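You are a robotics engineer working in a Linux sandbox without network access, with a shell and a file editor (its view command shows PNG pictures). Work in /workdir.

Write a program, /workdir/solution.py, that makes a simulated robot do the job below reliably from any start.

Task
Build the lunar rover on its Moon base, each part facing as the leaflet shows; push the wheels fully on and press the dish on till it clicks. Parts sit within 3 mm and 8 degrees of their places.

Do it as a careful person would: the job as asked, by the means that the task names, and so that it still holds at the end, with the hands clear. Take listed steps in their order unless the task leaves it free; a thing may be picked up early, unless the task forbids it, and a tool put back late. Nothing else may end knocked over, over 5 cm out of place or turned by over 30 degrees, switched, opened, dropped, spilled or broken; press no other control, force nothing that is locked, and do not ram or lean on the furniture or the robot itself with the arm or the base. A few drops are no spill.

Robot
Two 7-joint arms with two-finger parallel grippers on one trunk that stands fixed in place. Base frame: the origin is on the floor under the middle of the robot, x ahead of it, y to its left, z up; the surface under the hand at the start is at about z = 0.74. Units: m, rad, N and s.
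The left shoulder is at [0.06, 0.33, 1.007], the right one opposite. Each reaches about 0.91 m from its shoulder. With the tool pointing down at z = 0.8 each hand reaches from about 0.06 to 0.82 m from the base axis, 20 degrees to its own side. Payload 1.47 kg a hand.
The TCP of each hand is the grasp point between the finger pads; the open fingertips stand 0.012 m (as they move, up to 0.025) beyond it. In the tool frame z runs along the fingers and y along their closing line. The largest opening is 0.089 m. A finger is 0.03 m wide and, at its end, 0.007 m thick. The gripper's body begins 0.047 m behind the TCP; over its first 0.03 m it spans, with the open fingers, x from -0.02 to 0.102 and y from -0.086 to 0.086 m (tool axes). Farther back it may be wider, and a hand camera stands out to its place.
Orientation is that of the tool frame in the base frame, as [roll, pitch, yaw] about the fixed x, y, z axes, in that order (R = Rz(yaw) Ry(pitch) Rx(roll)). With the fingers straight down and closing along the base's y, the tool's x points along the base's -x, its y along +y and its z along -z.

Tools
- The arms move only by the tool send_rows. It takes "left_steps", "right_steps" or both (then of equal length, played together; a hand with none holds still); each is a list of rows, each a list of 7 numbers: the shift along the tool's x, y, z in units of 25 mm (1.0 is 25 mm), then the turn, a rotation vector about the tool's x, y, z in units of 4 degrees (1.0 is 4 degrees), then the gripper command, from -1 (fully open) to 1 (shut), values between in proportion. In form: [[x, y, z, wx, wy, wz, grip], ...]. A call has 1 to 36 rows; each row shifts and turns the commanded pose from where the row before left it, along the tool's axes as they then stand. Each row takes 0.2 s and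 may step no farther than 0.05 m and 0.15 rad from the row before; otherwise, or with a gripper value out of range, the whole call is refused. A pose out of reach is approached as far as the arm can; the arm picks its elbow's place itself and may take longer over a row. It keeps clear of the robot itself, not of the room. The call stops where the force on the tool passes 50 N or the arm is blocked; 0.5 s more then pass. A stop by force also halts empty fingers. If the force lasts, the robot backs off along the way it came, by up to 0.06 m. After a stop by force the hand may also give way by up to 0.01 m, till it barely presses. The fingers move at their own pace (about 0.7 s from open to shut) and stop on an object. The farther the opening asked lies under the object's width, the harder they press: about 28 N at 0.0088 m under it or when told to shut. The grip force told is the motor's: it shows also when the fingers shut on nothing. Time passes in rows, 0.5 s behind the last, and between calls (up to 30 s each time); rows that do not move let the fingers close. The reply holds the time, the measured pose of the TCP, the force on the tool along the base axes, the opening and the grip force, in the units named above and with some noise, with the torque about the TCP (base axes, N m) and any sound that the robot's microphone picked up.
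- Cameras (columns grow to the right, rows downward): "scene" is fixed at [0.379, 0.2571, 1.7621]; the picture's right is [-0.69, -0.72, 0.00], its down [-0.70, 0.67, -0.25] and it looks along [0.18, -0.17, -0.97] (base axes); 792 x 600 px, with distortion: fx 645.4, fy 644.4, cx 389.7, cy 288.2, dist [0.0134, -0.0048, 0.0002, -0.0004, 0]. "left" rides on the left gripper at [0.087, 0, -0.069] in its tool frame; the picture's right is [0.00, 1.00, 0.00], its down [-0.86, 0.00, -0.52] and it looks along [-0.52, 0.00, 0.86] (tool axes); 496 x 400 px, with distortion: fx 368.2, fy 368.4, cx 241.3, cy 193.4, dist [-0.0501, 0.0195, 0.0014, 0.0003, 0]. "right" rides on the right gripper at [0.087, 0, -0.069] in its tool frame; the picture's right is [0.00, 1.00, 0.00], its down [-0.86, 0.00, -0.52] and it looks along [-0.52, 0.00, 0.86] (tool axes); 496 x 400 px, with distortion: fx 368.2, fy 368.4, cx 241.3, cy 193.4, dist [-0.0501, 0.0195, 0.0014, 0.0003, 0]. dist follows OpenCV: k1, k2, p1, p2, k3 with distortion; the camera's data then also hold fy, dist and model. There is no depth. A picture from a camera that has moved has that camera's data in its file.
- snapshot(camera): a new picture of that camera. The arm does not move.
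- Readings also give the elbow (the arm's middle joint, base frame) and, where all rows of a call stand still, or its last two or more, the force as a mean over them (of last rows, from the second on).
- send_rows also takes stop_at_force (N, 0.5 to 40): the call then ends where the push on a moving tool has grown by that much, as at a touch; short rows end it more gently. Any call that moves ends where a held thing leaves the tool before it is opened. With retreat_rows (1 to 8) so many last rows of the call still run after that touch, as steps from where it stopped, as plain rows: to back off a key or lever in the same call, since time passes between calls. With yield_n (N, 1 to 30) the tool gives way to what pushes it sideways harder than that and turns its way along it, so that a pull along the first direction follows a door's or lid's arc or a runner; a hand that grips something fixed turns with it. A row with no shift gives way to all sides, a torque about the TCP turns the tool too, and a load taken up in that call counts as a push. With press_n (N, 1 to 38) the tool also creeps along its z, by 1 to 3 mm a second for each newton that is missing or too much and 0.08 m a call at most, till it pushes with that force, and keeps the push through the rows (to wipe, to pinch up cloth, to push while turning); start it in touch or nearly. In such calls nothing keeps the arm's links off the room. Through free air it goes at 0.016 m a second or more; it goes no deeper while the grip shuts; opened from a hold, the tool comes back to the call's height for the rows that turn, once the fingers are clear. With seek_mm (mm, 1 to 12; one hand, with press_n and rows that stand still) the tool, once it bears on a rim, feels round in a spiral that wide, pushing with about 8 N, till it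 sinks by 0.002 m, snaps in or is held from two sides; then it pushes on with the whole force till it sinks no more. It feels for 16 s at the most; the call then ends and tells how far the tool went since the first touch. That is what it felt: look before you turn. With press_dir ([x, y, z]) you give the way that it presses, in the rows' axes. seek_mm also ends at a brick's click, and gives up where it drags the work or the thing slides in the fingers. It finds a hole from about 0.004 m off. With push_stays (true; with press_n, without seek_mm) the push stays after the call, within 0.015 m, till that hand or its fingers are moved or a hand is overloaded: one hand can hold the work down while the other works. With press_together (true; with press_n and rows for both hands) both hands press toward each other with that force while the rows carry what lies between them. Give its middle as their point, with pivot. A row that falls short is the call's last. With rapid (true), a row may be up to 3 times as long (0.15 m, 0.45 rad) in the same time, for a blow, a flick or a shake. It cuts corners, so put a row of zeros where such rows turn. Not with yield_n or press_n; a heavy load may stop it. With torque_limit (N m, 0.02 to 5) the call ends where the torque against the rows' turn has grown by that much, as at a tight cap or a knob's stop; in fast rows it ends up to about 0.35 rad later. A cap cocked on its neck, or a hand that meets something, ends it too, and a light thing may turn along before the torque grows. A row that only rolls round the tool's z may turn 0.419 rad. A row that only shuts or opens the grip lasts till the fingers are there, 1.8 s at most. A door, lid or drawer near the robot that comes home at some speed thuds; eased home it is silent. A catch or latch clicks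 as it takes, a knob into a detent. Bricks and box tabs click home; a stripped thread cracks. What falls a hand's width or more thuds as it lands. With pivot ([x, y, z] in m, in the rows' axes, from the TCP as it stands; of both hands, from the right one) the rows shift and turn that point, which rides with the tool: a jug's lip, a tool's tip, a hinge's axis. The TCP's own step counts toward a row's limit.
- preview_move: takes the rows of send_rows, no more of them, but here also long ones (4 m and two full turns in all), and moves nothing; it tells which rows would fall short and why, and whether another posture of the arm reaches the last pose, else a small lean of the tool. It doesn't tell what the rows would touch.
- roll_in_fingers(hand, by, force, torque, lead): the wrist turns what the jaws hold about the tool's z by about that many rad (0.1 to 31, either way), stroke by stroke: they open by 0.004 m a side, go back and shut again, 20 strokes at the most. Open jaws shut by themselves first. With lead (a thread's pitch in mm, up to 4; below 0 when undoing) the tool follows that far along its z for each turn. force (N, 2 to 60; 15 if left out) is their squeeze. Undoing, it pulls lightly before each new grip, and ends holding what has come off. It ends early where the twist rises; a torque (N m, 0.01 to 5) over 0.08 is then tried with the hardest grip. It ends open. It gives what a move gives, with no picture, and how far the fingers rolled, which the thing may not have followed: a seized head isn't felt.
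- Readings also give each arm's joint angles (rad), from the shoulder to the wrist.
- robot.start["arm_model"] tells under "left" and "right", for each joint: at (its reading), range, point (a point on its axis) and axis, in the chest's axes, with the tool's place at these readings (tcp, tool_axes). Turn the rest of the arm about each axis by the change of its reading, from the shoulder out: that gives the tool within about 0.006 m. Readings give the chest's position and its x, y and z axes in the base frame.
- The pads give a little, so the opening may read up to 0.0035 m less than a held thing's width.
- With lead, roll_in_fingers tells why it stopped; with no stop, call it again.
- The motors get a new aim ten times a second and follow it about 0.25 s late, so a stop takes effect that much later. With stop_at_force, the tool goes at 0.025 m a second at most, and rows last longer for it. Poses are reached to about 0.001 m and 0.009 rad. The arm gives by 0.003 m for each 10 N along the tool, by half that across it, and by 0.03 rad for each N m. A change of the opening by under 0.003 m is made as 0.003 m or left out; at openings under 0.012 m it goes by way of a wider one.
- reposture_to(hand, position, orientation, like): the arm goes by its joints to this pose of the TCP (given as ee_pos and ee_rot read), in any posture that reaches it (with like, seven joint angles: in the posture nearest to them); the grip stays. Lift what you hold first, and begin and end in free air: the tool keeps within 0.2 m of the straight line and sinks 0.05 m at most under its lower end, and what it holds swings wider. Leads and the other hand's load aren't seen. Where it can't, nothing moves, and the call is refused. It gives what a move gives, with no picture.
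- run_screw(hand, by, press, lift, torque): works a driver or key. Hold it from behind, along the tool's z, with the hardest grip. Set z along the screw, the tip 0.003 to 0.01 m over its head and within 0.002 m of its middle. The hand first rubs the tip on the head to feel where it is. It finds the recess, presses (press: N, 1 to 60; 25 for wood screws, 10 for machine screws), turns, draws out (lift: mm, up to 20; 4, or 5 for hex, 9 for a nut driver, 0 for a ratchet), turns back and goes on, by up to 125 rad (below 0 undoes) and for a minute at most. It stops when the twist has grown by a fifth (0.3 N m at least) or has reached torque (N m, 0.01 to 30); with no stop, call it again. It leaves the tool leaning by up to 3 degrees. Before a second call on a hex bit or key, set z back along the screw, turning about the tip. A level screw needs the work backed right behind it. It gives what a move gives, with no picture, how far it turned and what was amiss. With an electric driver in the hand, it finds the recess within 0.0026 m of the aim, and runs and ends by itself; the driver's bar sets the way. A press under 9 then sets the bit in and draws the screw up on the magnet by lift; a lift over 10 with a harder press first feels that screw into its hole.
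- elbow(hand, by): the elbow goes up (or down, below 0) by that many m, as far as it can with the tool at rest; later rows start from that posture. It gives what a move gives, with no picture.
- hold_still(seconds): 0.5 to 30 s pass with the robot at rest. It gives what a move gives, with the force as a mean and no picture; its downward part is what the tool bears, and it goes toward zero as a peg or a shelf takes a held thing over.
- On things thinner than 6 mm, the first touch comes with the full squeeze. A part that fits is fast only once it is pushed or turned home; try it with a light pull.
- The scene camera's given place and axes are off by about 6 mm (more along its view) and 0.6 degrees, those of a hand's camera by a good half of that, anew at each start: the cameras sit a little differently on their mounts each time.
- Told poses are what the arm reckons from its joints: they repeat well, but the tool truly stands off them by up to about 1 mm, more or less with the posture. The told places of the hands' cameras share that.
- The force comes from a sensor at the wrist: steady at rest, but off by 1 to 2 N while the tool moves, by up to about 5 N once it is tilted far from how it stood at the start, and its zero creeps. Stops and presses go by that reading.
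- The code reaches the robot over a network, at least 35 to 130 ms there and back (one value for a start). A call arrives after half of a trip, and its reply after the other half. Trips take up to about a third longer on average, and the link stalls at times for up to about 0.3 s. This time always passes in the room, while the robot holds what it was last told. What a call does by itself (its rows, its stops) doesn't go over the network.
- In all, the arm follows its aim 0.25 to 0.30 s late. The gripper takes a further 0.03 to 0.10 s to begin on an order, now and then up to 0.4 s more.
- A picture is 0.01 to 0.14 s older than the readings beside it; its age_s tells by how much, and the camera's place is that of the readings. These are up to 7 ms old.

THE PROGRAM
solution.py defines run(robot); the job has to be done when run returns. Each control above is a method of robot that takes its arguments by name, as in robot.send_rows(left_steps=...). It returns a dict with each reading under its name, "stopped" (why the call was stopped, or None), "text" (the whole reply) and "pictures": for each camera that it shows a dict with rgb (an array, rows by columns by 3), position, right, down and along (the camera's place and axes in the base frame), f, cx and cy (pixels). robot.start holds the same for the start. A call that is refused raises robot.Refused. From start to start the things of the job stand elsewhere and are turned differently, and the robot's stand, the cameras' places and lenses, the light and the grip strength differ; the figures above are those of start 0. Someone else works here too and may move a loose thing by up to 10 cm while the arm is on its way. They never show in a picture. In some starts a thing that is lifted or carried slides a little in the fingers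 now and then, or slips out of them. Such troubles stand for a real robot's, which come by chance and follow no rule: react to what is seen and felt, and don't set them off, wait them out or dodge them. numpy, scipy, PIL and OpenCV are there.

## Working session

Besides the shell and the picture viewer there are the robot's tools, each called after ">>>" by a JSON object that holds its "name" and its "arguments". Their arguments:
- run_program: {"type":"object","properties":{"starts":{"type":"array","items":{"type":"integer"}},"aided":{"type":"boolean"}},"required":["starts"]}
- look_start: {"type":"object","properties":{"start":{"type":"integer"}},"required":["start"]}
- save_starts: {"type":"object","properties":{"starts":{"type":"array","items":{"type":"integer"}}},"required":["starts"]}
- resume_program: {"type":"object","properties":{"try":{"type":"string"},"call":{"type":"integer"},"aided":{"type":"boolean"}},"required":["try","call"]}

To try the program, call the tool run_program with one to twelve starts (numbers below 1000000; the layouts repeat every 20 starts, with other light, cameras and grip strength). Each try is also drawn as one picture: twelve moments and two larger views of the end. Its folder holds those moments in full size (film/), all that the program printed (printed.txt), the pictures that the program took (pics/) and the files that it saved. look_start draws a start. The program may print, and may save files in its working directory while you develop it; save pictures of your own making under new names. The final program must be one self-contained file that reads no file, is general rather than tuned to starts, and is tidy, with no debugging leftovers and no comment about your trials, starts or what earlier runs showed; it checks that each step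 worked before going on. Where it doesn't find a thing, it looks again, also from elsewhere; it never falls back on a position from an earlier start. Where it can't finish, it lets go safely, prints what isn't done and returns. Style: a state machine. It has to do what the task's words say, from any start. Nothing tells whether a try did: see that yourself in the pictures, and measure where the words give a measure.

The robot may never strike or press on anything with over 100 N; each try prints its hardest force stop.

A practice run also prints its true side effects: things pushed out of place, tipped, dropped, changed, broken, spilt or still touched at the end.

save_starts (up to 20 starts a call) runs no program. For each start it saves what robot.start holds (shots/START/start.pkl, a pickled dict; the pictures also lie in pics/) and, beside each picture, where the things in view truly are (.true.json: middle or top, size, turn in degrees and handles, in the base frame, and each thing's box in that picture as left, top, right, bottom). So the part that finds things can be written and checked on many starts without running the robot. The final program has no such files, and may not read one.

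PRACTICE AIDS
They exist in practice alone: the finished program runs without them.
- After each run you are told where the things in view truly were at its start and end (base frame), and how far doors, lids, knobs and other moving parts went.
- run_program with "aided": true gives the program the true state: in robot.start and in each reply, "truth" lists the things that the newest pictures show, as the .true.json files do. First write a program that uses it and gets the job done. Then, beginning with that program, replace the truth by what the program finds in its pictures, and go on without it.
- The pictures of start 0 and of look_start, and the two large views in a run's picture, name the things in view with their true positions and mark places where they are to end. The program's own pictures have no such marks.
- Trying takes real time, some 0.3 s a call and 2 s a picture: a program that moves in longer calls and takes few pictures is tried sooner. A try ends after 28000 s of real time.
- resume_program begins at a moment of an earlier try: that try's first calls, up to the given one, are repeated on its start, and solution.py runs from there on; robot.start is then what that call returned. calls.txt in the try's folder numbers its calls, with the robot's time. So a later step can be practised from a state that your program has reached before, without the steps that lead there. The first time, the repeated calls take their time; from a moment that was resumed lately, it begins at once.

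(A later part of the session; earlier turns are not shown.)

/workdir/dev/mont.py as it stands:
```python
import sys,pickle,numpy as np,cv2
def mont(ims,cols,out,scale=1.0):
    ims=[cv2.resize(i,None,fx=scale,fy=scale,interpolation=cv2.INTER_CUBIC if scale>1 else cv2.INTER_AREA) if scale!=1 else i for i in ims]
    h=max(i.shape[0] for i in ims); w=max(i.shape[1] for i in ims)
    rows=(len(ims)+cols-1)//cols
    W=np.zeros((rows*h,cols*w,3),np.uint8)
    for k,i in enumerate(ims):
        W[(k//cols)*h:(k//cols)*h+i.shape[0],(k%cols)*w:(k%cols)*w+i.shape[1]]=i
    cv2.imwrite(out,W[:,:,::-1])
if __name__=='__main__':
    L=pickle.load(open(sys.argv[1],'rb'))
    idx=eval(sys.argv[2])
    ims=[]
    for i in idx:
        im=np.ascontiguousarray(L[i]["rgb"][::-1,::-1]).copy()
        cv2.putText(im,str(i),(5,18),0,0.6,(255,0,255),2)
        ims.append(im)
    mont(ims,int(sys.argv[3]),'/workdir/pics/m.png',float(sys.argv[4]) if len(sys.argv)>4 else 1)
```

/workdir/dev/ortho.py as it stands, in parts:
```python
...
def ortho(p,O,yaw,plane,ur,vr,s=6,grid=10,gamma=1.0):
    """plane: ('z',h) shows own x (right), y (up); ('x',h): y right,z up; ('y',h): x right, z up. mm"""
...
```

View /workdir/pics/m.png

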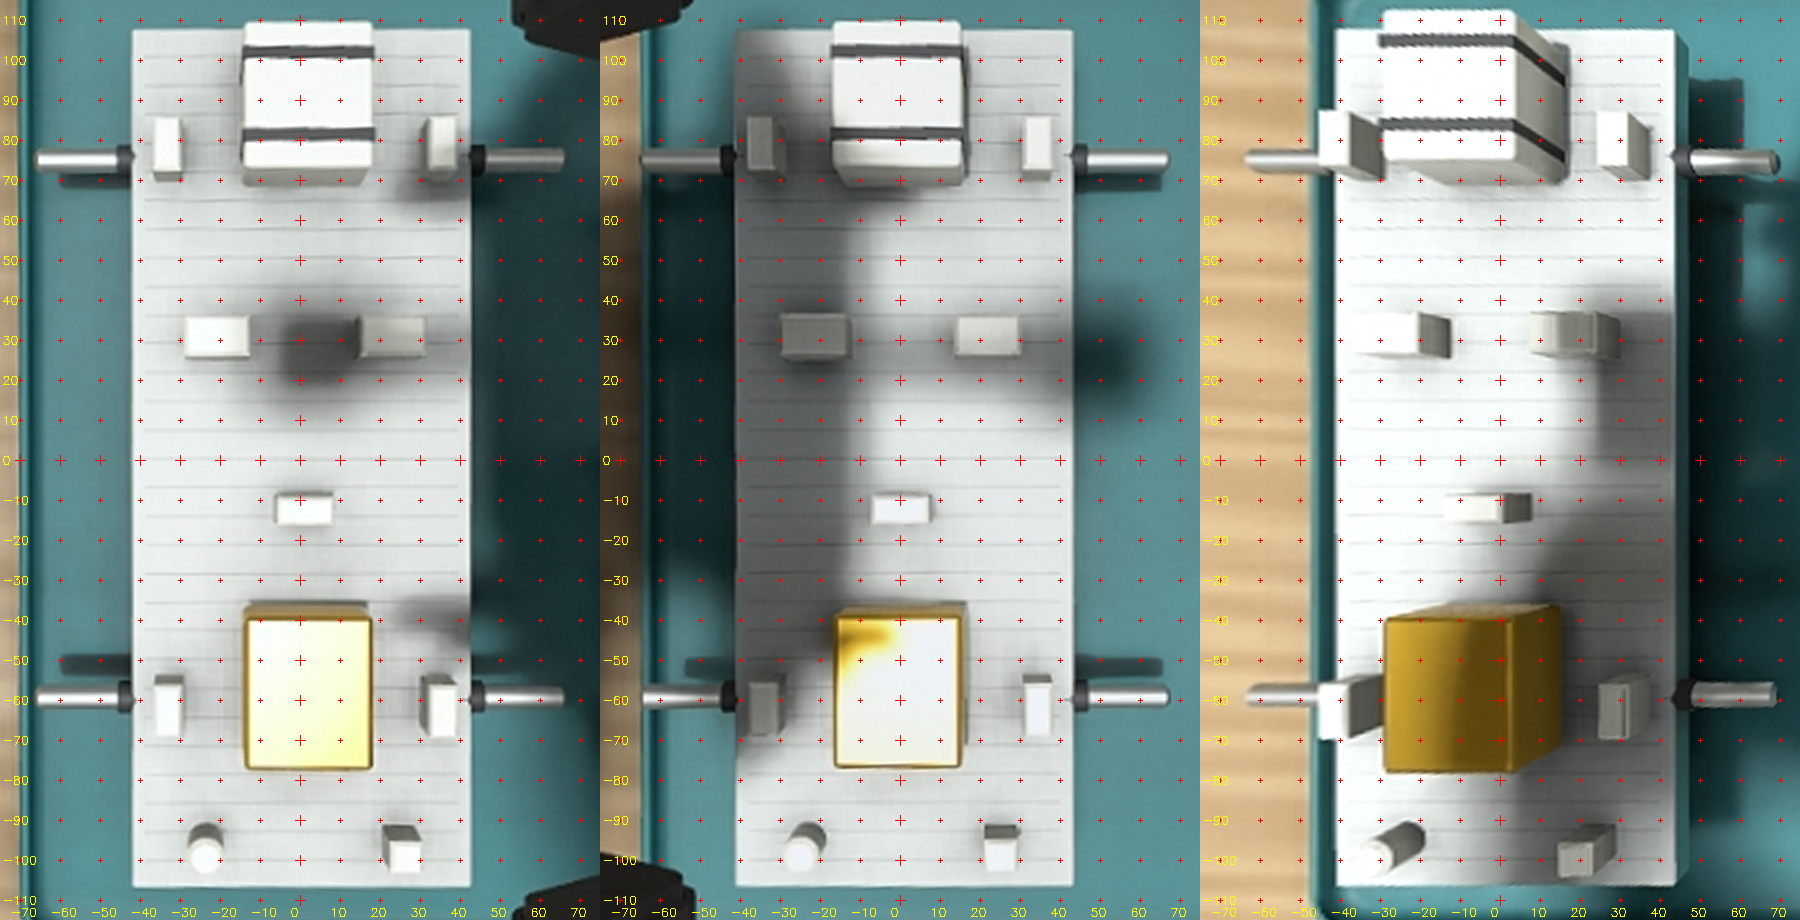

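View /workdir/pics/ma.png

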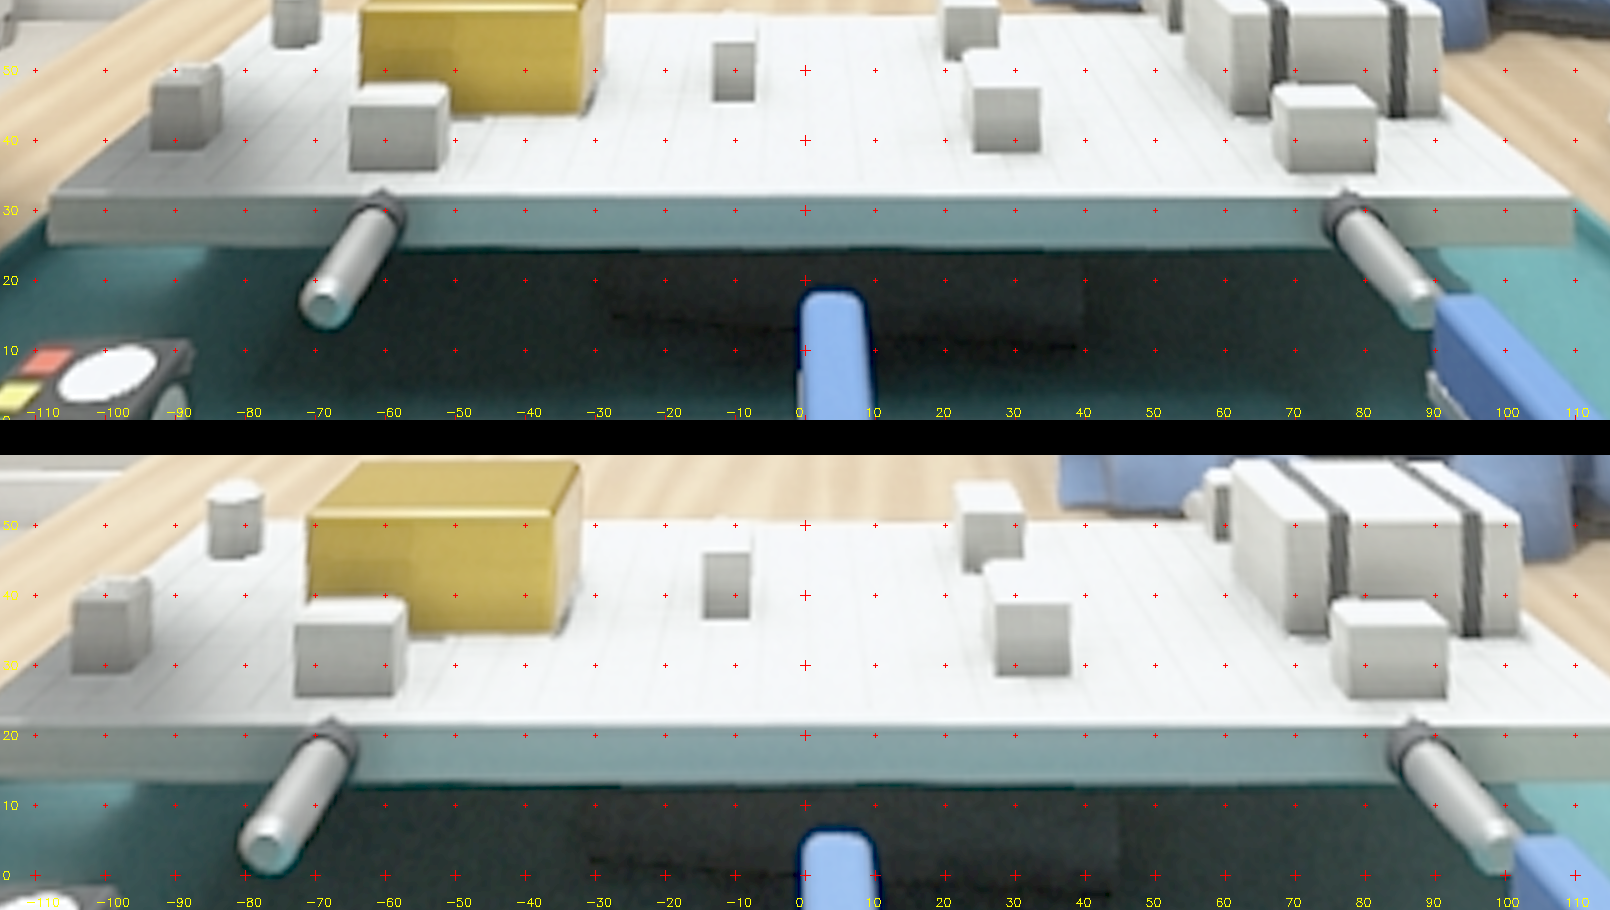

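```bash
cd /workdir/dev && python3 - <<'EOF'
from ortho import *
L=pickle.load(open('/workdir/dev/c12.pkl','rb'))
ims=[]
k=dict(s=7,gamma=0.6)
O=np.array([0.525,0.207,0.744])
ims+=[ortho(L[19],O,-90,('x',16),(-32,32),(-5,58),**k),ortho(L[26],O,-90,('y',17),(-32,32),(-5,58),**k)]
O=np.array([0.465,0.210,0.744])
ims+=[ortho(L[22],O,-90,('y',-8),(-32,32),(-5,58),**k),ortho(L[24],O,-90,('x',14),(-32,32),(-5,58),**k)]
O=np.array([0.654,0.207,0.744])
ims+=[ortho(L[32],O,-90,('x',9),(-32,32),(-5,58),**k),ortho(L[34],O,-90,('y',17),(-32,32),(-5,58),**k)]
O=np.array([0.535,-0.193,0.744])
ims+=[ortho(L[56],O,-90,('x',-20),(-32,32),(-5,58),**k),ortho(L[60],O+[0,-0.073,0],-90,('x',20),(-32,32),(-5,58),**k),ortho(L[53],O,-90,('z',27),(-32,32),(-32,31),**k)]
O=np.array([0.445,-0.19,0.744])
ims+=[ortho(L[48],O,-90,('x',-9),(-32,32),(-5,58),**k)]
O=np.array([0.640,-0.343,0.744])
ims+=[ortho(L[64],O,-90,('x',0),(-32,32),(-5,72),s=5.7,gamma=0.8)]
O=np.array([0.573,-0.342,0.744])
ims+=[ortho(L[68],O,-90,('x',0),(-32,32),(-5,58),**k)]
mont(ims,4,'/workdir/pics/m.png')
O=np.array([0.505,0.021,0.74])
ims=[ortho(L[39],O,57,('z',32),(-40,40),(-60,60),s=6,gamma=0.6),ortho(L[37],O,57,('z',14),(-95,95),(-135,135),s=2.7,gamma=0.8,grid=20),ortho(L[42],O,57,('y',-37),(-40,40),(0,100),s=6,gamma=0.6)]
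mont(ims,3,'/workdir/pics/ma.png')
EOF
```

```text
(no output)
```

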